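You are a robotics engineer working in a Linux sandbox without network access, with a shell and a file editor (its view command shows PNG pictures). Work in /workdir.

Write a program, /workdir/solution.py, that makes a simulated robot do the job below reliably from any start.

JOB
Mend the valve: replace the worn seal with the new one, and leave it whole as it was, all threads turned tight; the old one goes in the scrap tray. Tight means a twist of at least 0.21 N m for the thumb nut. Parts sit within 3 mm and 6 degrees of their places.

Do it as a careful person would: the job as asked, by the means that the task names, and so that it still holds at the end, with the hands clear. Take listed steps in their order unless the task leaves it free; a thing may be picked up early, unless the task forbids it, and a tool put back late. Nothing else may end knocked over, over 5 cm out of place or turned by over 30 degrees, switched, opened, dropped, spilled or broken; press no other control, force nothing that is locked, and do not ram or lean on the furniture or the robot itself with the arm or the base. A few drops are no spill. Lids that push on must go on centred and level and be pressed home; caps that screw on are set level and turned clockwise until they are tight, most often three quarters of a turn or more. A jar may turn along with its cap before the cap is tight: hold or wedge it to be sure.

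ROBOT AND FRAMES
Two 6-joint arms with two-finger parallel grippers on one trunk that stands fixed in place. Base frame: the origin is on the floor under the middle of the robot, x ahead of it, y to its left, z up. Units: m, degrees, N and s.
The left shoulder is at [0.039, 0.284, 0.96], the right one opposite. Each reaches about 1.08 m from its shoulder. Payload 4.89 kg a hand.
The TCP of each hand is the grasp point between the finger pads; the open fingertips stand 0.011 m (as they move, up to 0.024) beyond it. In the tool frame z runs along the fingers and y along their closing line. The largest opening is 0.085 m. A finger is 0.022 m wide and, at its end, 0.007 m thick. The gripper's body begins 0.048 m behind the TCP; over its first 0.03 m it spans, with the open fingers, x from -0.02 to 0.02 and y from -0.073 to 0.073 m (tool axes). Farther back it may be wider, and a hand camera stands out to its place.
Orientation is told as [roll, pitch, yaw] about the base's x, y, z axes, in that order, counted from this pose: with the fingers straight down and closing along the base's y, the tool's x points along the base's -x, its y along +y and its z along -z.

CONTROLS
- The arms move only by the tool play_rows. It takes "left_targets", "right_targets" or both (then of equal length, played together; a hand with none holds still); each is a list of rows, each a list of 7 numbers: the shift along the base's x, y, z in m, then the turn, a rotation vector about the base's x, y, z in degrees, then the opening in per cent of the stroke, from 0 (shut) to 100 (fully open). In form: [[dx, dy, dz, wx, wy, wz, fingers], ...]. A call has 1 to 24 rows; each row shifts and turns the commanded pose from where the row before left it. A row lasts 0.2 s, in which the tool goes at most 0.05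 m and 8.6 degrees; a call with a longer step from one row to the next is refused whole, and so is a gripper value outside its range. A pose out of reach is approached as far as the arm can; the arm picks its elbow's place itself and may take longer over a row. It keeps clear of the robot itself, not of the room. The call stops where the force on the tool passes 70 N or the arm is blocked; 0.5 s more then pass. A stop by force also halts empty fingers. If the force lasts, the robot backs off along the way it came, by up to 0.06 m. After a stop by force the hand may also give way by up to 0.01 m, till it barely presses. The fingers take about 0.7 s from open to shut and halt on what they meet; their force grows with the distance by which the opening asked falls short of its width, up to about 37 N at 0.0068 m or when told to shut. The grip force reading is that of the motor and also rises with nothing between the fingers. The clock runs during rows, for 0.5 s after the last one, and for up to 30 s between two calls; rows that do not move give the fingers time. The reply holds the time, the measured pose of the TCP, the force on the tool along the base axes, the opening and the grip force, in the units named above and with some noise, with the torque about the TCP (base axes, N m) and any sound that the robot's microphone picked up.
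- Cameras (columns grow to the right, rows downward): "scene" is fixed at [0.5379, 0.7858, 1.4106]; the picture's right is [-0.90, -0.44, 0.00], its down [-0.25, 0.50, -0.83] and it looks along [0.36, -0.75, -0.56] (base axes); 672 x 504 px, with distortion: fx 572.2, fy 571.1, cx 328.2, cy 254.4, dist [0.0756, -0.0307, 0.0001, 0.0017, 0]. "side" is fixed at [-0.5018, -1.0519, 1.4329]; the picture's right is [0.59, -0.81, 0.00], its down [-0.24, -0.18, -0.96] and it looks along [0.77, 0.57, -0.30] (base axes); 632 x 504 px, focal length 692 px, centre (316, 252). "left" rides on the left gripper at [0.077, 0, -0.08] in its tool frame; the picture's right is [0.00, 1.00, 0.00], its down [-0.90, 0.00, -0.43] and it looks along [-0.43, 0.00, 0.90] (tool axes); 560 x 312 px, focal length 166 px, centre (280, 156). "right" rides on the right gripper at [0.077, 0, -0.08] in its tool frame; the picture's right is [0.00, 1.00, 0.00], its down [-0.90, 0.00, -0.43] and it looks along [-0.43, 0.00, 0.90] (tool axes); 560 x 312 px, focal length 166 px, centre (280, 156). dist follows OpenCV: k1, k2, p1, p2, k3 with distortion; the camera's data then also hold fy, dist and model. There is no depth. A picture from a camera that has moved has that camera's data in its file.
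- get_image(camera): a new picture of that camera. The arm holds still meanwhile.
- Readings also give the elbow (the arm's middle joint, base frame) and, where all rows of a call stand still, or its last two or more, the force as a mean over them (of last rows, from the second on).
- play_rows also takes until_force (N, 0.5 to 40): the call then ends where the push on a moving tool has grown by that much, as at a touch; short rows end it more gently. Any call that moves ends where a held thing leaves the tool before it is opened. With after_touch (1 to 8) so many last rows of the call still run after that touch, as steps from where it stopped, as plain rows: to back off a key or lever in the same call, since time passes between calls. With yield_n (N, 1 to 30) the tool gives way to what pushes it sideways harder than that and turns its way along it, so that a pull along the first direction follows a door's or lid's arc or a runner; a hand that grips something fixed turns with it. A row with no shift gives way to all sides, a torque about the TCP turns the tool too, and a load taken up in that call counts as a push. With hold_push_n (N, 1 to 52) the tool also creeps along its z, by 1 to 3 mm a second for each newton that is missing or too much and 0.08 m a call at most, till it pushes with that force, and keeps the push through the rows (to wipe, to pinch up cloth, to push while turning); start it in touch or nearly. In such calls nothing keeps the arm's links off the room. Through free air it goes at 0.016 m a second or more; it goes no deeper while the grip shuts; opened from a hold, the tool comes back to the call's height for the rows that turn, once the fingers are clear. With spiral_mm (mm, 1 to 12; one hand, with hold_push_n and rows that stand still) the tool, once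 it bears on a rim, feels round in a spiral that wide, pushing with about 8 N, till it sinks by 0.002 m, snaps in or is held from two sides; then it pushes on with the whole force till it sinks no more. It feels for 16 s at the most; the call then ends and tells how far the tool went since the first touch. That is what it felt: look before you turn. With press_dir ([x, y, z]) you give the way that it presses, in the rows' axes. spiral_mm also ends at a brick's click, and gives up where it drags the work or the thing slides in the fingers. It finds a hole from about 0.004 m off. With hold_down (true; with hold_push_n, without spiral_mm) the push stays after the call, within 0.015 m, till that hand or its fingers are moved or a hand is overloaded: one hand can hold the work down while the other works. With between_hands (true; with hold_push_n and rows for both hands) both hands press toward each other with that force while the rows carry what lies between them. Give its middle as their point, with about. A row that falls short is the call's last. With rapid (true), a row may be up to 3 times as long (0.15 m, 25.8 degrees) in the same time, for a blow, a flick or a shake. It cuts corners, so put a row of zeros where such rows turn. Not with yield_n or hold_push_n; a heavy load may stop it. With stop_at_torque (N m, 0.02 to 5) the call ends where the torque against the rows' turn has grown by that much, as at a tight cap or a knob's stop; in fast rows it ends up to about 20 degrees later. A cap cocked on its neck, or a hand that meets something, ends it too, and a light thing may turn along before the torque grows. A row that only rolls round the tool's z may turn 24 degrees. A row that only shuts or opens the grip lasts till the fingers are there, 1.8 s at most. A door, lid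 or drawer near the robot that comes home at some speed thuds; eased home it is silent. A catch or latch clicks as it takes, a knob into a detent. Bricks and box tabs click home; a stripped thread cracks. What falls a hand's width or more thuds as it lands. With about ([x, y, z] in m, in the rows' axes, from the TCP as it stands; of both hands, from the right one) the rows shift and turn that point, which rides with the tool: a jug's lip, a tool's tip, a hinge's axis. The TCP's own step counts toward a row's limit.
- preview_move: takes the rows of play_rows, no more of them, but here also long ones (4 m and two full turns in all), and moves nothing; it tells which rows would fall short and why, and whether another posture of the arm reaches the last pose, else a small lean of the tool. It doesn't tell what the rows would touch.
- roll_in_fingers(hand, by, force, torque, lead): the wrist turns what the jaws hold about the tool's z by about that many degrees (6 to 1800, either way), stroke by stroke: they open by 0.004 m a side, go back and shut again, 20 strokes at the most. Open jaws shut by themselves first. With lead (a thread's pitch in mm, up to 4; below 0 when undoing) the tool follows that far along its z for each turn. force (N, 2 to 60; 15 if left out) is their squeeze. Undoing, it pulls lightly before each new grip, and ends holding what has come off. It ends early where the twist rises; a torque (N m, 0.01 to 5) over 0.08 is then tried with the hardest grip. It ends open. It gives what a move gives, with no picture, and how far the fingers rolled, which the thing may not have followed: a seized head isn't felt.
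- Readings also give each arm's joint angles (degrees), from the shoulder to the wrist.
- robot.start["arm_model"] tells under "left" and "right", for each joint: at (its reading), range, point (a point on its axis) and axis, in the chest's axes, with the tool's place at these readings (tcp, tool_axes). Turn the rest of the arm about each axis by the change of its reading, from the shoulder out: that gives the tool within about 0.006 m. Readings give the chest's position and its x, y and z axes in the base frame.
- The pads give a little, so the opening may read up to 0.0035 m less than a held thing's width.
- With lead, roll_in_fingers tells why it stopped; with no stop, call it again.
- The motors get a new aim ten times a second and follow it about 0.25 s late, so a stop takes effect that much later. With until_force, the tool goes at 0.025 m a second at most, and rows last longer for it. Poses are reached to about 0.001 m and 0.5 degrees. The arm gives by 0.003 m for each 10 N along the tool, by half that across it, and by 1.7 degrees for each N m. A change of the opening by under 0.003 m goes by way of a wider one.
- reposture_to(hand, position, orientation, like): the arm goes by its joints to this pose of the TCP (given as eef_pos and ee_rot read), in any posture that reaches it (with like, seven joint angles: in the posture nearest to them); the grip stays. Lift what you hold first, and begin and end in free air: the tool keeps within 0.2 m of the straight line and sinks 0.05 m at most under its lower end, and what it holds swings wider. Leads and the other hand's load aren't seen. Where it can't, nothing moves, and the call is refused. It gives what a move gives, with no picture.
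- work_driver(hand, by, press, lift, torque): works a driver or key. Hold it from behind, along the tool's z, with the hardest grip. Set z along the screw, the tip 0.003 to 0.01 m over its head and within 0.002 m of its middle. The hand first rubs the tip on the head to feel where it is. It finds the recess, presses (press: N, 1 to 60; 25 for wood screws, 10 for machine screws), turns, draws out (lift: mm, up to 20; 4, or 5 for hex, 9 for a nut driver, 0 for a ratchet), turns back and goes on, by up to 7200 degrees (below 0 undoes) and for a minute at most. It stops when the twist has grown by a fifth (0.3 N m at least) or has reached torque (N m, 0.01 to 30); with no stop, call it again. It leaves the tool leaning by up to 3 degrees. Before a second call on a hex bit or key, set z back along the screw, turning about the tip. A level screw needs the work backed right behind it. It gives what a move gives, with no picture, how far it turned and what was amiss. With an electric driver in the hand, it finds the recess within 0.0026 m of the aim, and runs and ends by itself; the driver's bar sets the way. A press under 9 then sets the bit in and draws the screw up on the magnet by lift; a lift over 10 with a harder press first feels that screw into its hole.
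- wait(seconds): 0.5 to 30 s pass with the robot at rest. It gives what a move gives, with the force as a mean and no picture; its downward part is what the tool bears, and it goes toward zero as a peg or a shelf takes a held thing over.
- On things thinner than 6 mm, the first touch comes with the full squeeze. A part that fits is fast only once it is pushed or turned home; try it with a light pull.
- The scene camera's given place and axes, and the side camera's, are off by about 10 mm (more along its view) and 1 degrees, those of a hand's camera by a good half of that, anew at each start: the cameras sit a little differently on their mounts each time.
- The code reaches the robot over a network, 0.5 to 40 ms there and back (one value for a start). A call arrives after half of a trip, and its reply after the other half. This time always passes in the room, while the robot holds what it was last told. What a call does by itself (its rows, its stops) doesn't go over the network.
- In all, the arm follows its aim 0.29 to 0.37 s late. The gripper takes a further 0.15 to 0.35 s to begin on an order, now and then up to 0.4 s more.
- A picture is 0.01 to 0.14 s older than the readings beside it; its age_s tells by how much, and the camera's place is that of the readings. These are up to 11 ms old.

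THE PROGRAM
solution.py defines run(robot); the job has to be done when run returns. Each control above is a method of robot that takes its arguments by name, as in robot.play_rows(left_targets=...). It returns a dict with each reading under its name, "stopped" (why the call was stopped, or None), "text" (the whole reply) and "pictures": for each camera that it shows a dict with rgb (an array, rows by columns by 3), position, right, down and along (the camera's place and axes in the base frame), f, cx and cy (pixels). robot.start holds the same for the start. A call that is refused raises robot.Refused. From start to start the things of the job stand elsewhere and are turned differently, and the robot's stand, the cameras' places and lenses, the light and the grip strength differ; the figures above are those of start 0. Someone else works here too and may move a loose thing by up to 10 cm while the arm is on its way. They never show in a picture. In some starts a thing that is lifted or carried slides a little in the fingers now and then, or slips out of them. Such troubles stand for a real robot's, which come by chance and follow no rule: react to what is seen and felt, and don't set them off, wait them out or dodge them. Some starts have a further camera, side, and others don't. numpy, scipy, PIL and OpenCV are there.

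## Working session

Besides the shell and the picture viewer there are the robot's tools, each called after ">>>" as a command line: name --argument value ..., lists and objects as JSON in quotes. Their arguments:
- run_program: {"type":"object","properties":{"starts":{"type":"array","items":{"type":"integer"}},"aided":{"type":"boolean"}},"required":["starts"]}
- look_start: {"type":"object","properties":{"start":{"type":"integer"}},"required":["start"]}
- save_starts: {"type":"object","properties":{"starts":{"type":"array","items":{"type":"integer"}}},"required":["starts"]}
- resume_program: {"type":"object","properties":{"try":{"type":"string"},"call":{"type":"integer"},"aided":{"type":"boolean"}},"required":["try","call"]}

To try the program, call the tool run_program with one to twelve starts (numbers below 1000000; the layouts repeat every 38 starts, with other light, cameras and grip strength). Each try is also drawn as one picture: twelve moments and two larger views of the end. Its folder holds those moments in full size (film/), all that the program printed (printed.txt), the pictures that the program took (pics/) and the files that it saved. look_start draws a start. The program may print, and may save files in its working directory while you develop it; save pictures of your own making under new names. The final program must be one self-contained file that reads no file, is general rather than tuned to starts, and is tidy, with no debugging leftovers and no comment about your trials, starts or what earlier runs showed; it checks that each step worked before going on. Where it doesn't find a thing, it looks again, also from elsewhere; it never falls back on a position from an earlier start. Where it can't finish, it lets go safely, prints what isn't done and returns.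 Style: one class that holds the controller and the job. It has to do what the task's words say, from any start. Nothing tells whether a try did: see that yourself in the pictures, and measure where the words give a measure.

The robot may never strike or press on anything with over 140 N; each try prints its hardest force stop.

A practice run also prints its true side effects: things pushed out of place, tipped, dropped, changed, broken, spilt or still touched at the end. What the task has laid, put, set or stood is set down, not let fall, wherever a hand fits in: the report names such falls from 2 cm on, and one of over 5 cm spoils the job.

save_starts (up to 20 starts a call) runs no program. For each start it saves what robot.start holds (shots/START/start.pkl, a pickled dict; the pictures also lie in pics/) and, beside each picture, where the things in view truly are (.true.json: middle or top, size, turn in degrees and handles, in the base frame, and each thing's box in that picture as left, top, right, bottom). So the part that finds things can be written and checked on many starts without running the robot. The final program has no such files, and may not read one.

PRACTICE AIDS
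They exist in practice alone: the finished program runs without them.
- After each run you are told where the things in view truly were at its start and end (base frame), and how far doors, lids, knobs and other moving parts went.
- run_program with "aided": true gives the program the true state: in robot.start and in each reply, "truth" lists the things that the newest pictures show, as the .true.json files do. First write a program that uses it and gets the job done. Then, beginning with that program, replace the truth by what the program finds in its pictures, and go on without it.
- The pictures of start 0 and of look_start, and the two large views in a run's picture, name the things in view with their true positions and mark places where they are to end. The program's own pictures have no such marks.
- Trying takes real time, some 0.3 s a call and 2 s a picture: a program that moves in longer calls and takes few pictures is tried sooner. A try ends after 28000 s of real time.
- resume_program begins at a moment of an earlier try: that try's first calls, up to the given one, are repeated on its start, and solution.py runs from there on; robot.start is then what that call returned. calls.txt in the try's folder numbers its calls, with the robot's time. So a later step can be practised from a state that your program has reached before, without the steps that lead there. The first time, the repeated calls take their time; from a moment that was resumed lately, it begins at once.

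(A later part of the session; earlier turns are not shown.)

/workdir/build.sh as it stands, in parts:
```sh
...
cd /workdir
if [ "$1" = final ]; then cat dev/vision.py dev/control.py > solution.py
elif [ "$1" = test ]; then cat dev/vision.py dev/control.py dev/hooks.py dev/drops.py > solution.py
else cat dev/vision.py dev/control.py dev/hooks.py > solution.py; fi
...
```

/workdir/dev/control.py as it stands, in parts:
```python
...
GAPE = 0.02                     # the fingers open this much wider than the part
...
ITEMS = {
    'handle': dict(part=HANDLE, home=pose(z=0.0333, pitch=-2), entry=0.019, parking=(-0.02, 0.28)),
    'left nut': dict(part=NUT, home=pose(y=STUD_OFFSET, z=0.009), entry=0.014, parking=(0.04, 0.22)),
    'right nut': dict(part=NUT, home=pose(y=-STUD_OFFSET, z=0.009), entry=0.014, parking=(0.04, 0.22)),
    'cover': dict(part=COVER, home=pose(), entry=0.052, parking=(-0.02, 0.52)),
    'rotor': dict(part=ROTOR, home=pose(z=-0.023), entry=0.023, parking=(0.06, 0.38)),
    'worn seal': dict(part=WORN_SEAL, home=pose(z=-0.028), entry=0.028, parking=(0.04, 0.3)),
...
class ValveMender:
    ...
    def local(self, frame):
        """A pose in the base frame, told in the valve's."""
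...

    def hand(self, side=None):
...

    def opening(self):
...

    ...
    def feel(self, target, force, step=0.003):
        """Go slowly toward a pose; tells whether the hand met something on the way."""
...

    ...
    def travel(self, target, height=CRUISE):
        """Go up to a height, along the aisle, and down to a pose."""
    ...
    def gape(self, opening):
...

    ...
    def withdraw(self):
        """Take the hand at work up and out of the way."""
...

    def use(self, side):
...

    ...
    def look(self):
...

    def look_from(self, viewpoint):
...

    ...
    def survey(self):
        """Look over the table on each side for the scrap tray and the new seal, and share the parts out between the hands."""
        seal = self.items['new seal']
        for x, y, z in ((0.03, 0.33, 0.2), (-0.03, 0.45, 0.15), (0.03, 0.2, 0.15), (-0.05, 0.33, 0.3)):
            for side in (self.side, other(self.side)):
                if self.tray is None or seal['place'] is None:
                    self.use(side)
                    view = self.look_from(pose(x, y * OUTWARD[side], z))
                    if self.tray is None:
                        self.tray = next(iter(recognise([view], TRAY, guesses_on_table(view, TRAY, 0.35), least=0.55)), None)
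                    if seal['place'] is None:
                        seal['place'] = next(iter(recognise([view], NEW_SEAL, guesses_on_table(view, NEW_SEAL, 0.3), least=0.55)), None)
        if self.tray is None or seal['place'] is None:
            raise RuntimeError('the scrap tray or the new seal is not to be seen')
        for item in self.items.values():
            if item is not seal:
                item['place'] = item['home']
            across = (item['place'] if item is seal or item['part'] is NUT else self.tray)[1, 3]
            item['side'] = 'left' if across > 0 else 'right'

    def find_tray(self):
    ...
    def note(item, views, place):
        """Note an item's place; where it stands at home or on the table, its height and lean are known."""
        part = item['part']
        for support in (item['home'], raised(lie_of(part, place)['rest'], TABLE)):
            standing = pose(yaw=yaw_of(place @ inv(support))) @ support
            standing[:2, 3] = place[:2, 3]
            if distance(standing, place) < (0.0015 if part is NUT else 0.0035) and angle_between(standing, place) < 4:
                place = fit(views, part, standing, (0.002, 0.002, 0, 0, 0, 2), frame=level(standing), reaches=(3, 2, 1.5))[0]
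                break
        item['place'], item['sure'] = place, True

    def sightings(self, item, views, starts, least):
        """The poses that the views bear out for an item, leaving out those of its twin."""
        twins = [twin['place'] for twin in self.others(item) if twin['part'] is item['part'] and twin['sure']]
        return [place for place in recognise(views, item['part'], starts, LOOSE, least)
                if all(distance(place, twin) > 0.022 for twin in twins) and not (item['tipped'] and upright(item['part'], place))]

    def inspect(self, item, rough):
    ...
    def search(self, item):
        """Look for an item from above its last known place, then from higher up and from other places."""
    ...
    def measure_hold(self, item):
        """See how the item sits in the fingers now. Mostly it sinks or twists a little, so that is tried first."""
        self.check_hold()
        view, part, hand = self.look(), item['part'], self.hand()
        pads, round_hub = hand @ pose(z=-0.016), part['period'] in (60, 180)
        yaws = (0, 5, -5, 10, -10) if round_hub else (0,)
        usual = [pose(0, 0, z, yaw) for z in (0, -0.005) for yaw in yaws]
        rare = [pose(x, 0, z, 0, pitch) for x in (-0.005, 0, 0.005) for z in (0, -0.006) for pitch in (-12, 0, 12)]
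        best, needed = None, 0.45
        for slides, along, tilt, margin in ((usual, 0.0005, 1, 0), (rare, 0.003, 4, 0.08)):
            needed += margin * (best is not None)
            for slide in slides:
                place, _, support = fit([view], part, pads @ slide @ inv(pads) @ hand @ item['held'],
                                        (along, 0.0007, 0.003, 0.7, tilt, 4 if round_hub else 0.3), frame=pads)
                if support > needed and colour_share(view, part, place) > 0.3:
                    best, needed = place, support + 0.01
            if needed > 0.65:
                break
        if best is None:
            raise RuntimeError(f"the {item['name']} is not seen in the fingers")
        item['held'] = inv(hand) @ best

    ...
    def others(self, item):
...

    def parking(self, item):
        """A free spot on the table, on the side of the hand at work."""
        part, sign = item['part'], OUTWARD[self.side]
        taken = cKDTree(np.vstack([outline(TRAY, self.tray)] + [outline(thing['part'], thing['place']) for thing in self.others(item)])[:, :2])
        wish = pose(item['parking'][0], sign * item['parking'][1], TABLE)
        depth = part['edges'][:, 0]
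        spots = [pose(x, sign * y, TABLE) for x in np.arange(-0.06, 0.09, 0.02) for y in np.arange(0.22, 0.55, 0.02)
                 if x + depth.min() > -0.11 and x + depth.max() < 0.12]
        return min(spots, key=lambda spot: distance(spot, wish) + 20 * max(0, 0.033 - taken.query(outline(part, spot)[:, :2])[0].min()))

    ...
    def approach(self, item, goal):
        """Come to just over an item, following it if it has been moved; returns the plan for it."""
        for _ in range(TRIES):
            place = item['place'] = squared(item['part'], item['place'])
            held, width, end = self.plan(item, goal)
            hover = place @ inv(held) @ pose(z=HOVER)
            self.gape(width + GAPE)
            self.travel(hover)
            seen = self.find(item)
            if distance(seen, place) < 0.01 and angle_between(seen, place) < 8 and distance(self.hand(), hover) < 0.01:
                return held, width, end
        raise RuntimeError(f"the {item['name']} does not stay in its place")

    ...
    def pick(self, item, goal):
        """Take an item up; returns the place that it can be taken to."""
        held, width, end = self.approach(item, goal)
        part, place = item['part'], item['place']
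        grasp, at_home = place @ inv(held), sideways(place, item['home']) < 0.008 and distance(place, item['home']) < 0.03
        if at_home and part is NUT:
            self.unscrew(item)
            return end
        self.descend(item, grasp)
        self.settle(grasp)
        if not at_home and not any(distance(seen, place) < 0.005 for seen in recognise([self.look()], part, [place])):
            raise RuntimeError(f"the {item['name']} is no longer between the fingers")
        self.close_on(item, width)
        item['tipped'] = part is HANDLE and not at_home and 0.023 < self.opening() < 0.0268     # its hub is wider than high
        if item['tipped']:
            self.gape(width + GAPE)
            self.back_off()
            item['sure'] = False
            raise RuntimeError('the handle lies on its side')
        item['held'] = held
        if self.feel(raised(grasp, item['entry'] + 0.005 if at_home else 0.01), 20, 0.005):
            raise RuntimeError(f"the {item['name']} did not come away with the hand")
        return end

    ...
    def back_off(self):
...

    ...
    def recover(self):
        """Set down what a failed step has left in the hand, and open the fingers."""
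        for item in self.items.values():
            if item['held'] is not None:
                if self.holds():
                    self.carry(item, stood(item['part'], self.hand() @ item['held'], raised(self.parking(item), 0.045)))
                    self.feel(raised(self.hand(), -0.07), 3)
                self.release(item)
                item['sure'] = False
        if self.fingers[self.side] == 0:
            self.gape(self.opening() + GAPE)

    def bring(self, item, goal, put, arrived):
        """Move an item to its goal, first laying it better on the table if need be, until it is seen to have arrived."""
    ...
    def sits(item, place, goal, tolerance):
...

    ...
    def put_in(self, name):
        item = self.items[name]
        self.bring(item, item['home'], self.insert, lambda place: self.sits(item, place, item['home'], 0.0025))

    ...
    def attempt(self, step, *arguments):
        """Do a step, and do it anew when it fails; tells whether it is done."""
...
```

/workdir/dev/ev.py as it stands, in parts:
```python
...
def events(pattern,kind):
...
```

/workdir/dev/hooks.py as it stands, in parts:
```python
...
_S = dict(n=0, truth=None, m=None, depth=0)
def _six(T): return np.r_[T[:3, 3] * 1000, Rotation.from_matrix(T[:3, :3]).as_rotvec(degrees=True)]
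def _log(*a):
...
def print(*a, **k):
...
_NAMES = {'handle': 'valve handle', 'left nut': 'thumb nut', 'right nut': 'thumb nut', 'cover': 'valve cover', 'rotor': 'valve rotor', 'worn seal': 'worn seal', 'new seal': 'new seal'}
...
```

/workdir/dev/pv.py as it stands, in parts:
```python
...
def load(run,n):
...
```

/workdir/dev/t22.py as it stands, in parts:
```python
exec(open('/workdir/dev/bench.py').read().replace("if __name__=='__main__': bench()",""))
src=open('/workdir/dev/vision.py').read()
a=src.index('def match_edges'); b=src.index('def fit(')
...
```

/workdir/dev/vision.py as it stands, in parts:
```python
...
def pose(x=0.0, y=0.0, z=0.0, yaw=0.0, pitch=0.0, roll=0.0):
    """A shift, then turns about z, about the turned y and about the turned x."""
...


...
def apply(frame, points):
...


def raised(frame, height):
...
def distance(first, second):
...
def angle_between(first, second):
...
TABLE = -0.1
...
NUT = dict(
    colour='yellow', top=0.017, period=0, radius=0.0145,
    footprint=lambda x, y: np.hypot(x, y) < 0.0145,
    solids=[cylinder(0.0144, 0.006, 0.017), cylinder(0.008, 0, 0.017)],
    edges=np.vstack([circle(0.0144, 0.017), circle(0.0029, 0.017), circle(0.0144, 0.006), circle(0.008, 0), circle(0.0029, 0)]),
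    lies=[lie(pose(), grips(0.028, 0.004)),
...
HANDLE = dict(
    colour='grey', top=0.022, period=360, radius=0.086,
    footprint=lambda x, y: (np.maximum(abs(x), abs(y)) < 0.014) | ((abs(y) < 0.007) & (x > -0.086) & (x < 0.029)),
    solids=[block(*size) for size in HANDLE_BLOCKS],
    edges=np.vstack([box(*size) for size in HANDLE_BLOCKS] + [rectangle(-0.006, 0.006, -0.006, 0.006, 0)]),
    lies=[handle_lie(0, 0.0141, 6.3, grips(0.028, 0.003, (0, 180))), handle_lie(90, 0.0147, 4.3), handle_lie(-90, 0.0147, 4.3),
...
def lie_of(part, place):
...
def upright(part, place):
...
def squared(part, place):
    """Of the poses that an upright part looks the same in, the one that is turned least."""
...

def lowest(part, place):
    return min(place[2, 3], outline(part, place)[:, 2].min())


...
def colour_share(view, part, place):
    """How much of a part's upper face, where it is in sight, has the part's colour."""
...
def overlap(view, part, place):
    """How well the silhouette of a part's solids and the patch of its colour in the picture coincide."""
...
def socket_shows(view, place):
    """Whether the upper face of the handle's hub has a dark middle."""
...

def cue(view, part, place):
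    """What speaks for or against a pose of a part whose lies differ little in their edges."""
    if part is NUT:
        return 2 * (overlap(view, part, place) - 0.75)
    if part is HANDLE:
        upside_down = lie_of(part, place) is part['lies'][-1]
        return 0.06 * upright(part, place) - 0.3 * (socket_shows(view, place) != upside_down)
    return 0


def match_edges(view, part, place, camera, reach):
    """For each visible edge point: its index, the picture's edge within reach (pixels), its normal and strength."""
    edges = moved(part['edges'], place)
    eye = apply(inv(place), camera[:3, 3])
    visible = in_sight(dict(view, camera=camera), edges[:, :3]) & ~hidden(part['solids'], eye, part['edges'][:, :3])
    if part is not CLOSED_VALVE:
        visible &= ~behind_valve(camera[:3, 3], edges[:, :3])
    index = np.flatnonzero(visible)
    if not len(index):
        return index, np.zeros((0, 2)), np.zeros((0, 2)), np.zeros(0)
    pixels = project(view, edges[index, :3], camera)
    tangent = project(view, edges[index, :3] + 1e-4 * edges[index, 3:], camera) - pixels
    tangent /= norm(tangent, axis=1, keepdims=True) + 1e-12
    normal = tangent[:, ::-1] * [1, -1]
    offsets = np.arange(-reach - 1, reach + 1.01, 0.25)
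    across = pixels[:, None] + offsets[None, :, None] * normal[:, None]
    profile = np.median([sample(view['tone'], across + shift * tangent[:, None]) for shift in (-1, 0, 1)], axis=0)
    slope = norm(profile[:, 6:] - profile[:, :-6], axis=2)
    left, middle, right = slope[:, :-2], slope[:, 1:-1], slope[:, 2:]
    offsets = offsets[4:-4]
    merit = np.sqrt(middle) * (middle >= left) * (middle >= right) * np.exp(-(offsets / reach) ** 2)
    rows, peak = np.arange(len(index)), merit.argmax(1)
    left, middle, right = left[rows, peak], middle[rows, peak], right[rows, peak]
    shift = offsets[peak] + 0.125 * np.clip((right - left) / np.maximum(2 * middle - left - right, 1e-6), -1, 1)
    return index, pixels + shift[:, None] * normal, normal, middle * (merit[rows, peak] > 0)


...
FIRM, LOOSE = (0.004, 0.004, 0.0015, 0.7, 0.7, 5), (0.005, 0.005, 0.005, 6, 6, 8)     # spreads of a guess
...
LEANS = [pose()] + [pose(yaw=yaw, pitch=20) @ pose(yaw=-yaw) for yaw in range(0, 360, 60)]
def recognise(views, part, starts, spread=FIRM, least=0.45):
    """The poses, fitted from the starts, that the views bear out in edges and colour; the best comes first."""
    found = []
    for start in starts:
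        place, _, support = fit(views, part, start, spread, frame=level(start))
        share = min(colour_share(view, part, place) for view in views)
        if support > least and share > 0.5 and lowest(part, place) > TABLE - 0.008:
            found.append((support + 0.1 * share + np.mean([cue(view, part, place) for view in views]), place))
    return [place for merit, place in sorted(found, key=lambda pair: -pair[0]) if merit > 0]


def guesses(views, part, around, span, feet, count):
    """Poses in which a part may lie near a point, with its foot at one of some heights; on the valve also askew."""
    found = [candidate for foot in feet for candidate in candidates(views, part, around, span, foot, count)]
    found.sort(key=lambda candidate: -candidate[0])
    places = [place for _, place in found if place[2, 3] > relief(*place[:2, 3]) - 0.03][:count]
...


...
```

```bash
cd /workdir && echo == 17;  grep -E "note|PRINT|OTHER|DROP|RESULT|measure" runs/019_start17/log.txt | sed 's/ \+/ /g' | awk '/DROP/{n++} {a[n]=a[n]"\n"$0; if(/PRINT Trouble/)t[n]=1} END{for(i=1;i<=n;i++) if(t[i]) print a[i]}' | cut -c1-160 | head -60; echo == 0; grep -B9 -m1 "PRINT Trouble" runs/019_start0/log.txt | sed 's/T\[[^]]*\]//;s/ \+/ /g' | cut -c1-190
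```

```text
== 17

 78.7 DROP handle tip [ -7. -318.4 -34.5 -44.7 8.9 -22.1]
 97.0 note handle [-181. -120.5 -88.5 67.8 59.4 79.6] truth centre [ -21.9 -338.8 -86.6] yaw 51 tilt 90 FREE
 97.0 plan handle OTHER grasp [-166.9 -158.1 -69.5 13.1 -0.8 -88.8] end [ -20. -280. -93. 0. -46.6 -173.9] hand [ 15. -290.4 -67.7 60. 0. 0. ]
 120.1 note handle [ 0.2 -359. -98.5 -2.1 -6.1 -37.3] truth centre [ -21.9 -338.8 -86.6] yaw 51 tilt 90 snap
 123.5 note handle [ 0.3 -358.5 -98.5 -2. -6.1 -36.7] truth centre [ -21.9 -338.8 -86.6] yaw 51 tilt 90 snap
 128.8 PRINT Trouble: the handle is no longer between the fingers.
 129.9 note handle [ 0.1 -358.2 -98.5 -2. -6.1 -36.7] truth centre [ -21.9 -338.8 -86.6] yaw 51 tilt 90 snap
 141.4 PRINT Trouble: the handle lies on its side.
 154.1 note handle [-182.5 -76.4 -88.7 65. 60.7 77.5] truth centre [ -22.9 -340.8 -86.6] yaw 53 tilt 90 FREE
 154.1 plan handle OTHER grasp [-168.7 -112.8 -67.4 10.9 -3.8 -88.8] end [ -20. -280. -93. 0. -46.6 -173.9] hand [ 15. -290.4 -67.7 60. 0. 0. ]
 179.5 note handle [ -15.1 -370.5 -85.3 -88. 25.3 -31.8] truth centre [ -22.9 -340.8 -86.6] yaw 53 tilt 90 snap
 179.5 plan handle OTHER grasp [ -34.6 -335.4 -66.4 -1.4 -4.2 -36.3] end [ -20. -280. -93. -30. 0. 0.] hand [ -55. -290.4 -67.7 60. 0. 0. ]
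 182.6 note handle [ -12.4 -373.4 -85.3 -87.9 25.7 -32.2] truth centre [ -22.9 -340.8 -86.6] yaw 53 tilt 90 snap
 216.9 note handle [-182.1 -104.6 -89. 66.4 59.8 79. ] truth centre [ -51.1 -283.9 -86.6] yaw 186 tilt 178 FREE
 216.9 plan handle OTHER grasp [-168.2 -141.7 -69. 12.5 -2.3 -88.6] end [ -20. -280. -93. 0. -46.6 -173.9] hand [ 15. -290.4 -67.7 60. 0. 0. ]
 241.3 note handle [ -23.6 -281.1 -74.1 -179.7 -9.2 -2.4] truth centre [ -51.1 -283.9 -86.6] yaw 186 tilt 178 snap
 241.3 plan handle OTHER grasp [ -58.5 -284.7 -70.1 0.1 -1.5 5.9] end [ -20. -280. -75.3 -120. -0. -0. ] hand [ -55. -284.3 -72.8 60. 0. 0. ]
 247.4 note handle [ -23.2 -280.7 -74.1 -179.7 -9.1 -2.4] truth centre [ -51.1 -283.9 -86.6] yaw 186 tilt 178 snap
 282.5 note handle [ -20.6 -258.6 -74.1 179.9 -4.2 2.4] truth centre [ -48.1 -257.9 -86.6] yaw 177 tilt 178 snap
 282.5 plan handle OTHER grasp [ -55.7 -257. -70.1 -0. -1.5 -2.7] end [ -20. -280. -75.3 -120. -0. -0. ] hand [ -55. -284.3 -72.8 60. 0. 0. ]
 288.9 note handle [ -20.6 -258.8 -74.1 180. -2.2 2.4] truth centre [ -48.1 -257.9 -86.6] yaw 177 tilt 178 snap
 323.3 note handle [-182.6 -106.2 -85.6 65.1 60.1 77.6] truth centre [ -50.1 -268.9 -86.6] yaw 181 tilt 178 FREE
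 323.3 plan handle OTHER grasp [-169.2 -142.9 -64.4 11.5 -3.9 -89.1] end [ -20. -280. -93. 0. -46.6 -173.9] hand [ 15. -290.4 -67.7 60. 0. 0. ]
 348.4 note handle [ -23.2 -268.5 -74.1 -180. -1.4 -2.4] truth centre [ -50.1 -268.9 -86.6] yaw 181 tilt 178 snap
 348.4 plan handle OTHER grasp [ -58.3 -269.1 -70.1 0. -1.5 0.9] end [ -20. -280. -75.3 -120. -0. -0. ] hand [ -55. -284.3 -72.8 60. 0. 0. ]
 354.9 note handle [ -23. -268.4 -74.1 -179.9 -2.7 -2.4] truth centre [ -50.1 -268.9 -86.6] yaw 181 tilt 178 snap
 392.3 note handle [ -21.2 -254.9 -74.1 179.9 -3.5 2.4] truth centre [ -48.2 -253.9 -86.6] yaw 178 tilt 178 snap
 392.3 plan handle OTHER grasp [ -56.3 -253.6 -70.1 -0. -1.5 -2.2] end [ -20. -280. -75.3 -120. -0. -0. ] hand [ -55. -284.3 -72.8 60. 0. 0. ]
 398.5 note handle [ -20.4 -254.8 -74.1 179.9 -3.9 2.4] truth centre [ -48.2 -253.9 -86.6] yaw 178 tilt 178 snap
 403.0 PRINT Trouble: the handle is no longer between the fingers.
 403.0 plan handle OTHER grasp [ -55.5 -253.2 -70.1 -0. -1.5 -2.5] end [ -20. -280. -75.3 -120. -0. -0. ] hand [ -55. -284.3 -72.8 60. 0. 0. ]
 418.7 note handle [ -3.3 -351.3 -74.1 175.9 -36.7 2.3] truth centre [ -28.9 -340.8 -86.6] yaw 156 tilt 178 snap
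 418.7 plan handle OTHER grasp [ -35.5 -337.2 -70.1 -0.3 -1.5 -23.6] end [ -20. -280. -75.3 -120. -0. -0. ] hand [ -55. -284.3 -72.8 60. 0. 0. ]
 422.0 note handle [ -4.2 -352.5 -74.1 175.8 -37.2 2.3] truth centre [ -28.9 -340.8 -86.6] yaw 156 tilt 178 snap
 472.7 note handle [ -28.8 -266.1 -98.5 0.2 -6.3 3.1] truth centre [ -53.1 -266.9 -86.6] yaw 183 tilt 178 snap
 479.4 note handle [ -28.5 -265.6 -98.5 0.2 -6.3 3.2] truth centre [ -53.1 -266.9 -86.6] yaw 183 tilt 178 snap
 494.3 measure_hold handle held [ 5.4 -0. -27.5 0.1 3.4 0. ] [(0.69, 0.97), (0.64, -1), (0.63, -1), (0.62, -1), 20] truth centre [-24. 0.2 80.4] yaw 180 tilt 17
 516.8 measure_hold handle held [ 5.6 0. -27.4 0.2 2.9 0.1] [(0.69, 0.96), (0.54, -1), 2] truth centre [-30. 0.2 79.4] yaw 180 tilt 179
 540.2 measure_hold handle held [ 5.6 -0. -27.5 0.3 2.8 0.1] [(0.66, 0.96), (0.5, -1), 2] truth centre [-30. 0.2 79.4] yaw 180 tilt 180
 561.6 PRINT Trouble: the handle does not go into its place.
 588.5 note handle [ -24.3 -280.6 -74.1 180. -0.1 2.4] truth centre [ -52.1 -280.9 -86.6] yaw 180 tilt 178 snap
 588.5 plan handle OTHER grasp [ -59.4 -280.5 -70.1 -0. -1.5 -0. ] end [ -20. -280. -75.3 -120. -0. -0. ] hand [ -55. -284.3 -72.8 60. 0. 0. ]
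 594.9 note handle [ -23.3 -280.5 -74.1 180. -0.4 2.4] truth centre [ -52.1 -280.9 -86.6] yaw 180 tilt 178 snap
 642.2 note handle [-181.9 -108.9 -88.9 66.1 59.9 78.8] truth centre [ -48.1 -255.9 -86.6] yaw 176 tilt 178 FREE
 642.2 plan handle OTHER grasp [-168. -146. -68.7 12.3 -2.6 -88.7] end [ -20. -280. -93. 0. -46.6 -173.9] hand [ 15. -290.4 -67.7 60. 0. 0. ]
 695.2 note handle [ -21.8 -257.2 -74.1 179.9 -4.6 2.4] truth centre [ -48.1 -255.9 -86.6] yaw 176 tilt 178 snap
 695.2 plan handle OTHER grasp [ -56.8 -255.4 -70.1 -0. -1.5 -2.9] end [ -20. -280. -75.3 -120. -0. -0. ] hand [ -55. -284.3 -72.8 60. 0. 0. ]
 701.8 note handle [ -20.7 -256.5 -74.1 179.9 -4.9 2.4] truth centre [ -48.1 -255.9 -86.6] yaw 176 tilt 178 snap
 737.6 note handle [ -20.9 -259.1 -74.1 179.9 -3.9 2.4] truth centre [ -48.1 -257.9 -86.6] yaw 177 tilt 178 snap
 737.6 plan handle OTHER grasp [ -56. -257.5 -70.1 -0. -1.5 -2.5] end [ -20. -280. -75.3 -120. -0. -0. ] hand [ -55. -284.3 -72.8 60. 0. 0. ]
 743.6 note handle [ -21. -259.4 -74.1 179.9 -3.5 2.4] truth centre [ -48.1 -257.9 -86.6] yaw 177 tilt 178 snap
 789.8 note handle [-181.7 -104.3 -89.8 67.3 58.9 80. ] truth centre [ -52.1 -263.9 -86.6] yaw 189 tilt 178 FREE
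 789.8 plan handle OTHER grasp [-167.8 -141.9 -70.7 13.7 -1.2 -88.6] end [ -20. -280. -93. 0. -46.6 -173.9] hand [ 15. -290.4 -67.7 60. 0. 0. ]
 814.4 note handle [ -24.8 -259.3 -74.1 -179.3 -14.1 -2.3] truth centre [ -52.1 -263.9 -86.6] yaw 189 tilt 178 snap
 814.4 plan handle OTHER grasp [ -59.5 -264.8 -70.1 0.1 -1.5 9. ] end [ -20. -280. -75.3 -120. -0. -0. ] hand [ -55. -284.3 -72.8 60. 0. 0. ]
 821.0 note handle [ -23.6 -259. -74.1 -179.3 -14.2 -2.3] truth centre [ -52.1 -263.9 -86.6] yaw 189 tilt 178 snap
 857.4 note handle [-182.4 -56.2 -87.7 66.1 59.7 78.8] truth centre [ -51.1 -262.9 -86.6] yaw 182 tilt 178 FREE
 857.4 plan handle OTHER grasp [-168.6 -93.3 -67.5 12.5 -2.6 -88.7] end [ -20. -280. -93. 0. -46.6 -173.9] hand [ 15. -290.4 -67.7 60. 0. 0. ]
 881.0 note handle [ -23.6 -261.9 -74.1 -179.9 -4.3 -2.4] truth centre [ -51.1 -262.9 -86.6] yaw 182 tilt 178 snap
== 0
 77.3 play 1 r [-1.2 -0.4 95.7 -0.1 -1.7 -0.2] F[-0.6, -0.9, -0.7] op 28.0/37 
 79.1 play 6 r [ -2.3 -210.8 96.2 -0.3 -6.6 -0.1] F[0.0, 0.0, -0.3] op 28.0/37 
 80.5 play 4 r [ -1.5 -209. -28. 0.1 -5.7 -0.1] F[1.3, -0.2, 5.6] op 28.0/37 
 81.5 play 2 r [ -22.3 -278.5 -29.4 0.3 -6.4 0.2] F[0.7, 2.0, 5.7] op 28.0/37 
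 82.3 play 1 r [ -21.9 -280.5 -32.6 -0.2 -6.1 0.1] F[0.3, 1.0, 6.0] op 28.0/37 
 82.3 LOOK 15
 82.3 measure_hold handle held [ -2.2 0.3 -34.9 0.1 -14.8 -0.2] [(0.62, 0.93), (0.5, 0.83), (0.5, -1), (0.44, -1), 20] truth centre [ -53. -279.9 -68.7] yaw 0 tilt 28
 84.3 play 5 {'until_force': 4} r [ -11.8 -281.7 -53.9 -0.1 7.8 0. ] F[0.1, 0.3, -0.3] op 28.0/37 
 85.4 play 7 {'until_force': 3} r [ -11.3 -281.8 -54.3 -0.1 7.8 0. ] F[1.3, 0.5, 0.4] op 28.0/37 STOP stopped in row 3 (right hand): the force on the tool changed by as much as was asked; th
 85.4 PRINT Trouble: something is in the way of the handle.
```

```bash
cd /workdir
python - <<'EOF'
import re,glob,numpy as np
from scipy.spatial.transform import Rotation as R
ok=[];no=[]
for f in sorted(glob.glob('/workdir/runs/01[6-9]*/log.txt')):
    V={}
    for l in open(f):
        m=re.search(r'calibrate (\w+) \[(.*?)\]',l)
        if m: V=np.array(m.group(2).split(),float)
        m=re.search(r'NO \[(.*?)\]',l) or re.search(r'play .*? [lr] \[(.*?)\] F',l)
        if m and len(V):
            p=np.array(m.group(1).split(),float); lean=np.degrees(np.arccos(np.clip(R.from_rotvec(p[3:],degrees=True).as_matrix()[2,2],-1,1)))
            if lean<4 and p[2]<-50:
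                b=p[:2]+V[:2]; r=np.hypot(b[0]-39,abs(b[1])-284)
                (no if 'NO' in l else ok).append(round(r))
print(sorted(set(ok))[-8:],sorted(set(no))[:12])
EOF
python - <<'EOF'
import glob,json,numpy as np
P=[]
for f in glob.glob('/workdir/shots/*/**/*scene*.true.json',recursive=True):
    d=json.load(open(f)); d=d if isinstance(d,list) else d.get('things',d.get('truth'))
    g={t['name']:t for t in d}
    try: c=np.array(g['valve cover']['centre']); t=g['scrap tray']; t=np.array(t.get('centre',t.get('top'))); P.append([*(np.array(g['new seal']['centre'])-c)[:2],*(t-c)[:2]])
    except Exception as e: pass
P=np.array(P); print(len(P),P.min(0),P.max(0)); print(np.unique(P[:,2:].round(2),axis=0))
EOF
```

```text
[870, 871, 872, 883, 910, 929, 930, 931] [946, 994, 995, 996, 997, 998, 999, 1043, 1044, 1051, 1052, 1057]
40 [-0.054  0.133  0.29  -0.33 ] [ 0.226  0.479  0.29  -0.33 ]
[[ 0.29 -0.33]]
```

```bash
cd /workdir && python - <<'EOF'
s=open('dev/control.py').read()
def rep(a,b):
    global s
    assert s.count(a)==1,(s.count(a),a)
    s=s.replace(a,b)
rep("entry=0.019, parking=(-0.02, 0.28))","entry=0.019, parking=(0.06, 0.28))")
s=s.replace("entry=0.014, parking=(0.04, 0.22))","entry=0.014, parking=(0.1, 0.2))")
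rep("parking=(-0.02, 0.52))","parking=(0, 0.5))")
rep("parking=(0.06, 0.38))","parking=(0, 0.32))")
rep("""            across = (item['place'] if item is seal or item['part'] is NUT else self.tray)[1, 3]
            item['side'] = 'left' if across > 0 else 'right'
""","""            beside = item['home'] if item['part'] is NUT else seal['place'] if item['name'] in ('new seal', 'handle') else self.tray
            item['side'] = 'left' if beside[1, 3] > 0 else 'right'
""")
rep("""        twins = [twin['place'] for twin in self.others(item) if twin['part'] is item['part'] and twin['sure']]
        return [place for place in recognise(views, item['part'], starts, LOOSE, least)
                if all(distance(place, twin) > 0.022 for twin in twins) and not (item['tipped'] and upright(item['part'], place))]
""","""        part = item['part']
        twins = [middle(part, twin['place']) for twin in self.others(item) if twin['part'] is part and twin['sure']]
        return [place for place in recognise(views, part, starts, LOOSE, least)
                if all(distance(middle(part, place), twin) > 0.02 for twin in twins) and not (item['tipped'] and upright(part, place))]
""")
rep("""for x in np.arange(-0.06, 0.09, 0.02) for y in np.arange(0.22, 0.55, 0.02)
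                 if x + depth.min() > -0.11 and x + depth.max() < 0.12]""","""for x in np.arange(-0.06, 0.11, 0.02) for y in np.arange(0.2, 0.53, 0.02)
                 if x + depth.min() > -0.11 and x + depth.max() < 0.13]""")
rep("""            if distance(seen, place) < 0.01 and angle_between(seen, place) < 8 and distance(self.hand(), hover) < 0.01:
                return held, width, end
""","""            if distance(seen, place) < 0.01 and angle_between(squared(item['part'], seen), place) < 8:
                item['place'] = squared(item['part'], seen)
                self.gape(width + GAPE)
                self.travel(hover)
                return held, width, end
""")
rep("""        if not at_home and not any(distance(seen, place) < 0.005 for seen in recognise([self.look()], part, [place])):
            raise RuntimeError(f"the {item['name']} is no longer between the fingers")
""","")
rep("""        if self.feel(raised(grasp, item['entry'] + 0.005 if at_home else 0.01), 20, 0.005):
            raise RuntimeError(f"the {item['name']} did not come away with the hand")
""","""        lifted = raised(grasp, item['entry'] + 0.005 if at_home else 0.012)
        if self.feel(lifted, 20, 0.005) or distance(self.hand(), lifted) > 0.005:
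            item['held'], item['sure'] = None, False
            raise RuntimeError(f"the {item['name']} did not come away with the hand")
""")
rep("""        if self.fingers[self.side] == 0:
            self.gape(self.opening() + GAPE)
""","""        if self.fingers[self.side] == 0:
            self.gape(self.opening() + GAPE)
            self.back_off()
""")
rep("for pitch in (-12, 0, 12)]","for pitch in range(-30, 31, 15)]")
rep("""        self.bring(item, item['home'], self.insert, lambda place: self.sits(item, place, item['home'], 0.0025))""",
"""        tolerance = 0.004 if item['part'] is HANDLE else 0.0025
        self.bring(item, item['home'], self.insert, lambda place: self.sits(item, place, item['home'], tolerance))""")
open('dev/control.py','w').write(s)
s=open('dev/vision.py').read()
rep("""def lowest(part, place):""","""def middle(part, place):
    return place @ pose(z=0.6 * part['top'])


def lowest(part, place):""")
rep("""        return 0.06 * upright(part, place) - 0.3 * (socket_shows(view, place) != upside_down)
""","""        return (0.06 * upright(part, place) - 0.3 * (socket_shows(view, place) != upside_down)
                - 4 * max(0.6 - overlap(view, part, place), 0))
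""")
open('dev/vision.py','w').write(s)
EOF
cat > dev/t30.py <<'EOF'
exec(open('/workdir/dev/ev.py').read())
R=[]
for run,n,name,P,rest in events('01[6789]*','note'):
    if name!='handle': continue
    v=load(run,n); t=[t for t in v['truth'] if t['name']=='valve handle']
    ok=bool(t) and norm((inv(v['valve'])@pose(*t[0]['centre']))[:3,3]-apply(P,np.array([-.0285,0,.013])))<.015
    R.append((ok,round(float(overlap(v,HANDLE,P)),2),run[1:3]+run[9:],n,int(P[2,3]*1000)))
a=sorted(r[1:] for r in R if r[0]); print(len(a),a[:14],a[len(a)//2]); a=sorted(r[1:] for r in R if not r[0]); print(len(a),a[-8:])
EOF
python dev/t30.py
```

```text
232 [(0.56, '191', 80, 10), (0.59, '1813', 14, 33), (0.6, '166', 60, 33), (0.6, '178', 36, 33), (0.6, '179', 14, 33), (0.6, '1813', 59, 33), (0.6, '1836', 64, 33), (0.61, '178', 35, 33), (0.61, '1819', 14, 33), (0.61, '183', 14, 33), (0.61, '1836', 14, 33), (0.61, '198', 36, 33), (0.61, '199', 14, 33), (0.62, '175', 14, 33)] (0.78, '1917', 133, -74)
24 [(0.29, '1917', 172, -89), (0.31, '191', 121, 27), (0.4, '191', 199, -101), (0.4, '191', 203, -101), (0.41, '191', 201, -101), (0.43, '191', 211, -73), (0.45, '191', 151, -75), (0.46, '191', 149, -75)]
```

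```bash
cd /workdir && python - <<'EOF'
s=open('dev/vision.py').read()
def rep(a,b):
    global s
    assert s.count(a)==1,(s.count(a),a)
    s=s.replace(a,b)
a=s.index("def cue(view, part, place):"); b=s.index("def match_edges(")
s=s[:a]+'''def merit(views, part, place):
    """What, besides its edges, speaks for a part's pose; None if the pose is ruled out."""
    share = min(colour_share(view, part, place) for view in views)
    if share < 0.5 or lowest(part, place) < TABLE - 0.008:
        return None
    if part is not NUT and part is not HANDLE:
        return 0.1 * share
    match = np.mean([overlap(view, part, place) for view in views])
    if match < 0.5:
        return None
    if part is NUT:
        return 2 * match
    upside_down = lie_of(part, place) is part['lies'][-1]
    return 0.06 * upright(part, place) + 0.3 * np.mean([socket_shows(view, place) == upside_down for view in views])


'''+s[b:]
a=s.index("        share = min(colour_share(view, part, place) for view in views)\n        if support > least"); b=s.index("def guesses(")
s=s[:a]+'''        bonus = merit(views, part, place) if support > least else None
        if bonus is not None:
            found.append((support + bonus, place))
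    return [place for _, place in sorted(found, key=lambda pair: -pair[0])]


'''+s[b:]
open('dev/vision.py','w').write(s)
s=open('dev/hooks.py').read()
rep("if 0 <= x[1] < .5","if 0 <= x[1] < .5") if False else None
open('dev/hooks.py','w').write(s)
EOF
cat > dev/land.py <<'EOF'


# ================= where dropped parts land =================
def _fall(m, name, rng, sign, x):
    item = m.items[name]; part = item['part']
    m.recover(); item['side'] = 'left' if sign > 0 else 'right'; m.use(item['side'])
    m.pick(item, m.parking(item) @ part['lies'][0]['rest'])
    y = rng.uniform(.045, .17); at = pose(x * y / .2, sign * y, .069 if name == 'cover' else .041)
    m.travel(at @ inv(item['held']), .075 + .03)
    item['place'], item['held'], item['sure'] = m.hand() @ item['held'], None, False
    _log('DROP', name, _six(item['place']))
    m.gape(m.opening() + .03); m.back_off()
    for vp in (pose(0.02, sign * .2, .14), pose(0.0, sign * .16, .11, 50 * sign)):
        m.look_from(vp)
    for t in _S['truth']:
        if t['name'] == _NAMES[name]: _log('LANDED', name, 'from y %.0f x %.0f' % (y * 1000, x * 1000), 'at', m.local(pose(*t['centre']))[:3, 3] * 1000, 'yaw', t['yaw'], 'tilt', t['tilt'], 'view', _S['n'])
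    item['place'] = None
def _job(m):
    seed = int(abs(m.robot.start['left_eef_pos'][0]) * 1e4); rng = np.random.default_rng(seed)
    for s in [(m.find_valve,), (m.calibrate, 'right'), (m.calibrate, 'left'), (m.survey,)]: m.attempt(*s)
    for n in ('handle', 'right nut', 'left nut'): m.attempt(m.take_off, n)
    x = rng.choice([0, .05])
    if seed % 2:
        _fall(m, 'cover', rng, -1, x); _fall(m, 'rotor', rng, 1, x)
        _fall(m, 'worn seal', rng, -1, x)
    else:
        m.attempt(m.take_off, 'cover'); _fall(m, 'rotor', rng, -1, x); _fall(m, 'worn seal', rng, 1, x)
    m.withdraw()
EOF
cat dev/vision.py dev/control.py dev/hooks.py dev/land.py > solution.py && python -m py_compile solution.py
```

```text
(no output)
```

>>> run_program --starts '[0,1,2,3,4,5,6,7,9,10,11,12]' --aided true

```text
start 0: the program ran to its end; ended at 428 s after 260 calls; force stops 0; side effects: valve cover on the floor; picture: runs/020_start0/film.png
truly, at the start (base frame, m): new seal middle [0.906, 0.36, 0.75], turned 47.0 degrees; valve cover middle [0.75, -0.1, 0.854], turned -90.0 degrees; valve handle middle [0.722, -0.1, 0.886], turned -90.0 degrees; thumb nut middle [0.75, -0.02, 0.857], turned -90.0 degrees; thumb nut middle [0.75, -0.18, 0.857], turned -90.0 degrees; scrap tray top [1.04, -0.43, 0.744], turned -90.0 degrees
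truly, at the end (base frame, m): new seal middle [0.906, 0.36, 0.75], turned 47.0 degrees; valve rotor middle [0.75, 0.053, 0.784], turned -91.0 degrees; valve cover middle [0.488, -0.132, 0.014], turned -166.0 degrees; valve handle middle [0.783, 0.178, 0.751], turned -90.0 degrees; thumb nut middle [0.851, 0.098, 0.748], turned -141.0 degrees; thumb nut middle [0.848, -0.301, 0.748], turned -149.0 degrees; worn seal middle [0.75, -0.216, 0.794], turned -102.0 degrees; scrap tray top [1.04, -0.43, 0.744], turned -90.0 degrees
time 427.6 pictures 31

start 1: the program ran to its end; ended at 454 s after 268 calls; force stops 0; side effects: none; picture: runs/020_start1/film.png
truly, at the start (base frame, m): new seal middle [0.846, 0.307, 0.75], turned -158.0 degrees; valve cover middle [0.75, -0.05, 0.854], turned -90.0 degrees; valve handle middle [0.722, -0.05, 0.886], turned -90.0 degrees; thumb nut middle [0.75, 0.03, 0.857], turned -90.0 degrees; thumb nut middle [0.75, -0.13, 0.857], turned -90.0 degrees; scrap tray top [1.04, -0.38, 0.744], turned -90.0 degrees
truly, at the end (base frame, m): new seal middle [0.846, 0.307, 0.75], turned -158.0 degrees; valve rotor middle [0.75, -0.291, 0.767], turned 90.0 degrees; valve cover middle [0.75, -0.55, 0.754], turned -90.0 degrees; valve handle middle [0.779, 0.213, 0.751], turned -78.0 degrees; thumb nut middle [0.851, 0.15, 0.748], turned 157.0 degrees; thumb nut middle [0.85, -0.251, 0.748], turned 156.0 degrees; worn seal middle [0.752, 0.075, 0.792], turned -86.0 degrees; scrap tray top [1.04, -0.38, 0.744], turned -90.0 degrees
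Trouble: the handle has slipped out of the fingers.
time 453.6 pictures 32

start 2: the program ran to its end; ended at 418 s after 236 calls; force stops 0; side effects: none; picture: runs/020_start2/film.png
truly, at the start (base frame, m): new seal middle [0.947, 0.36, 0.75], turned -137.0 degrees; valve cover middle [0.75, 0.0, 0.854], turned -90.0 degrees; valve handle middle [0.722, 0.0, 0.886], turned -90.0 degrees; thumb nut middle [0.75, 0.08, 0.857], turned -90.0 degrees; thumb nut middle [0.75, -0.08, 0.857], turned -90.0 degrees; scrap tray top [1.04, -0.33, 0.744], turned -90.0 degrees
truly, at the end (base frame, m): new seal middle [0.947, 0.36, 0.75], turned -137.0 degrees; valve rotor middle [0.751, 0.167, 0.777], turned -89.0 degrees; valve cover middle [0.822, -0.155, 0.762], turned -139.0 degrees; valve handle middle [0.782, 0.281, 0.751], turned -90.0 degrees; thumb nut middle [0.85, 0.2, 0.748], turned 158.0 degrees; thumb nut middle [0.862, -0.224, 0.748], turned 172.0 degrees; worn seal middle [0.718, -0.115, 0.793], turned -40.0 degrees; scrap tray top [1.04, -0.33, 0.744], turned -90.0 degrees
time 417.8 pictures 31

start 3: the program ran to its end; ended at 444 s after 263 calls; force stops 0; side effects: valve seal old was dropped, not set down; picture: runs/020_start3/film.png
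truly, at the start (base frame, m): new seal middle [0.971, 0.446, 0.75], turned -67.0 degrees; valve cover middle [0.8, 0.05, 0.854], turned -90.0 degrees; valve handle middle [0.772, 0.05, 0.886], turned -90.0 degrees; thumb nut middle [0.8, 0.13, 0.857], turned -90.0 degrees; thumb nut middle [0.8, -0.03, 0.857], turned -90.0 degrees; scrap tray top [1.09, -0.28, 0.744], turned -90.0 degrees
truly, at the end (base frame, m): new seal middle [0.971, 0.446, 0.75], turned -67.0 degrees; valve rotor middle [0.918, -0.076, 0.785], turned -158.0 degrees; valve cover middle [0.801, -0.45, 0.754], turned -90.0 degrees; valve handle middle [0.83, 0.33, 0.751], turned -90.0 degrees; thumb nut middle [0.899, 0.25, 0.748], turned 157.0 degrees; thumb nut middle [0.9, -0.15, 0.748], turned 112.0 degrees; worn seal middle [0.762, 0.216, 0.75], turned 118.0 degrees; scrap tray top [1.09, -0.28, 0.744], turned -90.0 degrees
time 443.6 pictures 31

start 4: the program ran to its end; ended at 428 s after 259 calls; force stops 0; side effects: none; picture: runs/020_start4/film.png
truly, at the start (base frame, m): new seal middle [0.789, 0.326, 0.75], turned 95.0 degrees; valve cover middle [0.75, 0.0, 0.854], turned -90.0 degrees; valve handle middle [0.722, 0.0, 0.886], turned -90.0 degrees; thumb nut middle [0.75, 0.08, 0.857], turned -90.0 degrees; thumb nut middle [0.75, -0.08, 0.857], turned -90.0 degrees; scrap tray top [1.04, -0.33, 0.744], turned -90.0 degrees
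truly, at the end (base frame, m): new seal middle [0.789, 0.326, 0.75], turned 95.0 degrees; valve rotor middle [0.748, -0.323, 0.777], turned -91.0 degrees; valve cover middle [0.749, -0.5, 0.754], turned -90.0 degrees; valve handle middle [0.782, 0.22, 0.751], turned -90.0 degrees; thumb nut middle [0.691, 0.281, 0.748], turned -138.0 degrees; thumb nut middle [0.85, -0.2, 0.748], turned -158.0 degrees; worn seal middle [0.771, 0.056, 0.85], turned -79.0 degrees; scrap tray top [1.04, -0.33, 0.744], turned -90.0 degrees
time 427.9 pictures 31

start 5: the program ran to its end; ended at 214 s after 173 calls; force stops 7, the hardest at 89 N; side effects: none; picture: runs/020_start5/film.png
truly, at the start (base frame, m): new seal middle [0.864, 0.19, 0.75], turned 112.0 degrees; valve cover middle [0.75, -0.1, 0.854], turned -90.0 degrees; valve handle middle [0.722, -0.1, 0.886], turned -90.0 degrees; thumb nut middle [0.75, -0.02, 0.857], turned -90.0 degrees; thumb nut middle [0.75, -0.18, 0.857], turned -90.0 degrees; scrap tray top [1.04, -0.43, 0.744], turned -90.0 degrees
truly, at the end (base frame, m): new seal middle [0.864, 0.19, 0.75], turned 112.0 degrees; valve cover middle [0.75, -0.1, 0.854], turned -90.0 degrees; valve handle middle [0.725, -0.089, 0.887], turned -112.0 degrees; thumb nut middle [0.75, -0.02, 0.857], turned -90.0 degrees; thumb nut middle [0.75, -0.18, 0.857], turned -117.0 degrees; scrap tray top [1.04, -0.43, 0.744], turned -90.0 degrees; leaflet middle [1.136, -0.061, 0.873], turned -85.0 degrees
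limit at 89 N (the readings are from after the stop); the commanded pose is now the measured one).
Trouble: the right hand was stopped (stopped in row 1 (right hand): the force on the tool passed its limit at 85 N (the readings are from after the stop); the commanded pose is now the measured one).
Trouble: the right hand was stopped (stopped in row 1 (right hand): the force on the tool passed its limit at 82 N (the readings are from after the stop); the commanded pose is now the measured one).
Trouble: the right hand was stopped (stopped in row 1 (right hand): the force on the tool passed its limit at 80 N (the readings are from after the stop); the commanded pose is now the measured one).
Trouble: the right hand was stopped (stopped in row 1 (right hand): the force on the tool passed its limit at 73 N (the readings are from after the stop); the commanded pose is now the measured one).
Trouble: something is in the way of the left nut.
Trouble: something is in the way of the left nut.
Trouble: something is in the way of the left nut.
Trouble: something is in the way of the left nut.
Trouble: something is in the way of the left nut.
Trouble: something is in the way of the left nut.
Traceback (most recent call last):
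  File "solution.py", line 1369, in run
    m = ValveMender(robot); _S['m'] = m; _job(m); print('time', m.reading['time'], 'pictures', _S['n'])
                                         ~~~~^^^
  File "solution.py", line 1395, in _job
    _fall(m, 'cover', rng, -1, x); _fall(m, 'rotor', rng, 1, x)
    ~~~~~^^^^^^^^^^^^^^^^^^^^^^^^
  File "solution.py", line 1378, in _fall
    m.pick(item, m.parking(item) @ part['lies'][0]['rest'])
    ~~~~~~^^^^^^^^^^^^^^^^^^^^^^^^^^^^^^^^^^^^^^^^^^^^^^^^^
  File "solution.py", line 1320, in g
    r = f(*a, **k) if static else f(self, *a, **k)
                                  ~^^^^^^^^^^^^^^^
  File "solution.py", line 981, in pick
    held, width, end = self.approach(item, goal)
                       ~~~~~~~~~~~~~^^^^^^^^^^^^
  File "solution.py", line 959, in approach
    self.travel(hover)
    ~~~~~~~~~~~^^^^^^^
  File "solution.py", line 667, in travel
    self.move(corner)
    ~~~~~~~~~^^^^^^^^
  File "solution.py", line 646, in move
    raise RuntimeError(f'the {self.side} hand was stopped ({stopped})')
RuntimeError: the right hand was stopped (stopped in row 14 (right hand): the force on the tool passed its limit at 76 N (the readings are from after the stop); the commanded pose is now the measured one)

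start 6: the program ran to its end; ended at 446 s after 274 calls; force stops 0; side effects: none; picture: runs/020_start6/film.png
truly, at the start (base frame, m): new seal middle [0.874, 0.455, 0.75], turned 40.0 degrees; valve cover middle [0.8, 0.1, 0.854], turned -90.0 degrees; valve handle middle [0.772, 0.1, 0.886], turned -90.0 degrees; thumb nut middle [0.8, 0.18, 0.857], turned -90.0 degrees; thumb nut middle [0.8, 0.02, 0.857], turned -90.0 degrees; scrap tray top [1.09, -0.23, 0.744], turned -90.0 degrees
truly, at the end (base frame, m): new seal middle [0.874, 0.455, 0.75], turned 40.0 degrees; valve rotor middle [0.803, -0.114, 0.767], turned 92.0 degrees; valve cover middle [0.802, -0.4, 0.754], turned -90.0 degrees; valve handle middle [0.831, 0.34, 0.751], turned -90.0 degrees; thumb nut middle [0.778, 0.4, 0.748], turned 158.0 degrees; thumb nut middle [0.901, -0.101, 0.748], turned 113.0 degrees; worn seal middle [0.811, 0.141, 0.85], turned -94.0 degrees; scrap tray top [1.09, -0.23, 0.744], turned -90.0 degrees
time 446.1 pictures 31

start 7: the program ran to its end; ended at 436 s after 264 calls; force stops 0; side effects: valve seal old was dropped, not set down; picture: runs/020_start7/film.png
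truly, at the start (base frame, m): new seal middle [0.874, 0.293, 0.75], turned 3.0 degrees; valve rotor middle [0.8, 0.1, 0.855], turned -90.0 degrees; valve cover middle [0.8, 0.1, 0.854], turned -90.0 degrees; valve handle middle [0.772, 0.1, 0.886], turned -90.0 degrees; thumb nut middle [0.8, 0.18, 0.857], turned -90.0 degrees; thumb nut middle [0.8, 0.02, 0.857], turned -90.0 degrees; scrap tray top [1.09, -0.23, 0.744], turned -90.0 degrees
truly, at the end (base frame, m): new seal middle [0.874, 0.293, 0.75], turned 2.0 degrees; valve rotor middle [0.852, 0.38, 0.768], turned 88.0 degrees; valve cover middle [0.832, -0.111, 0.754], turned 150.0 degrees; valve handle middle [0.831, 0.417, 0.751], turned -92.0 degrees; thumb nut middle [0.778, 0.339, 0.748], turned -139.0 degrees; thumb nut middle [0.908, -0.115, 0.748], turned 91.0 degrees; worn seal middle [0.829, -0.021, 0.791], turned -124.0 degrees; scrap tray top [1.09, -0.23, 0.744], turned -90.0 degrees
time 435.8 pictures 31

start 9: the program ran to its end; ended at 416 s after 238 calls; force stops 0; side effects: none; picture: runs/020_start9/film.png
truly, at the start (base frame, m): new seal middle [0.85, 0.244, 0.75], turned 28.0 degrees; valve cover middle [0.75, 0.0, 0.854], turned -90.0 degrees; valve handle middle [0.722, 0.0, 0.886], turned -90.0 degrees; thumb nut middle [0.75, 0.08, 0.857], turned -90.0 degrees; thumb nut middle [0.75, -0.08, 0.857], turned -90.0 degrees; scrap tray top [1.04, -0.33, 0.744], turned -90.0 degrees
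truly, at the end (base frame, m): new seal middle [0.85, 0.244, 0.75], turned 28.0 degrees; valve rotor middle [0.81, -0.21, 0.792], turned -151.0 degrees; valve cover middle [0.752, -0.501, 0.754], turned -90.0 degrees; valve handle middle [0.743, 0.32, 0.751], turned -90.0 degrees; thumb nut middle [0.751, 0.2, 0.748], turned 156.0 degrees; thumb nut middle [0.851, -0.199, 0.748], turned 142.0 degrees; worn seal middle [0.772, 0.141, 0.75], turned -104.0 degrees; scrap tray top [1.04, -0.33, 0.744], turned -90.0 degrees
time 416.4 pictures 31

start 10: the program ran to its end; ended at 437 s after 260 calls; force stops 0; side effects: none; picture: runs/020_start10/film.png
truly, at the start (base frame, m): new seal middle [0.84, 0.383, 0.75], turned 42.0 degrees; valve cover middle [0.75, 0.1, 0.854], turned -90.0 degrees; valve handle middle [0.722, 0.1, 0.886], turned -90.0 degrees; thumb nut middle [0.75, 0.18, 0.857], turned -90.0 degrees; thumb nut middle [0.75, 0.02, 0.857], turned -90.0 degrees; scrap tray top [1.04, -0.23, 0.744], turned -90.0 degrees
truly, at the end (base frame, m): new seal middle [0.84, 0.383, 0.75], turned 42.0 degrees; valve rotor middle [0.813, -0.148, 0.768], turned 113.0 degrees; valve cover middle [0.748, -0.4, 0.754], turned -90.0 degrees; valve handle middle [0.722, 0.32, 0.751], turned -90.0 degrees; thumb nut middle [0.732, 0.4, 0.748], turned 157.0 degrees; thumb nut middle [0.849, -0.102, 0.748], turned 111.0 degrees; worn seal middle [0.761, 0.15, 0.85], turned -90.0 degrees; scrap tray top [1.04, -0.23, 0.744], turned -90.0 degrees
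time 437.1 pictures 31

start 11: the program ran to its end; ended at 463 s after 278 calls; force stops 0; side effects: valve seal old was dropped, not set down; picture: runs/020_start11/film.png
truly, at the start (base frame, m): new seal middle [0.729, 0.357, 0.75], turned 128.0 degrees; valve cover middle [0.75, 0.0, 0.854], turned -90.0 degrees; valve handle middle [0.722, 0.0, 0.886], turned -90.0 degrees; thumb nut middle [0.75, 0.08, 0.857], turned -90.0 degrees; thumb nut middle [0.75, -0.08, 0.857], turned -90.0 degrees; scrap tray top [1.04, -0.33, 0.744], turned -90.0 degrees
truly, at the end (base frame, m): new seal middle [0.729, 0.357, 0.75], turned 128.0 degrees; valve rotor middle [0.752, -0.161, 0.784], turned -91.0 degrees; valve cover middle [0.749, -0.5, 0.754], turned -90.0 degrees; valve handle middle [0.782, 0.26, 0.751], turned -90.0 degrees; thumb nut middle [0.851, 0.2, 0.748], turned -147.0 degrees; thumb nut middle [0.849, -0.201, 0.748], turned 31.0 degrees; worn seal middle [0.752, 0.208, 0.751], turned 84.0 degrees; scrap tray top [1.04, -0.33, 0.744], turned -90.0 degrees
time 462.9 pictures 32

start 12: the program ran to its end; ended at 444 s after 258 calls; force stops 0; side effects: none; picture: runs/020_start12/film.png
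truly, at the start (base frame, m): new seal middle [0.713, 0.325, 0.75], turned 147.0 degrees; valve cover middle [0.75, 0.1, 0.854], turned -90.0 degrees; valve handle middle [0.722, 0.1, 0.886], turned -90.0 degrees; thumb nut middle [0.75, 0.18, 0.857], turned -90.0 degrees; thumb nut middle [0.75, 0.02, 0.857], turned -90.0 degrees; scrap tray top [1.04, -0.23, 0.744], turned -90.0 degrees
truly, at the end (base frame, m): new seal middle [0.713, 0.325, 0.75], turned 147.0 degrees; valve rotor middle [0.815, 0.33, 0.767], turned 50.0 degrees; valve cover middle [0.838, -0.132, 0.754], turned 31.0 degrees; valve handle middle [0.784, 0.419, 0.751], turned -90.0 degrees; thumb nut middle [0.848, 0.299, 0.748], turned -158.0 degrees; worn seal middle [0.767, 0.034, 0.85], turned -122.0 degrees; scrap tray top [1.04, -0.23, 0.744], turned -90.0 degrees
time 443.7 pictures 31
```

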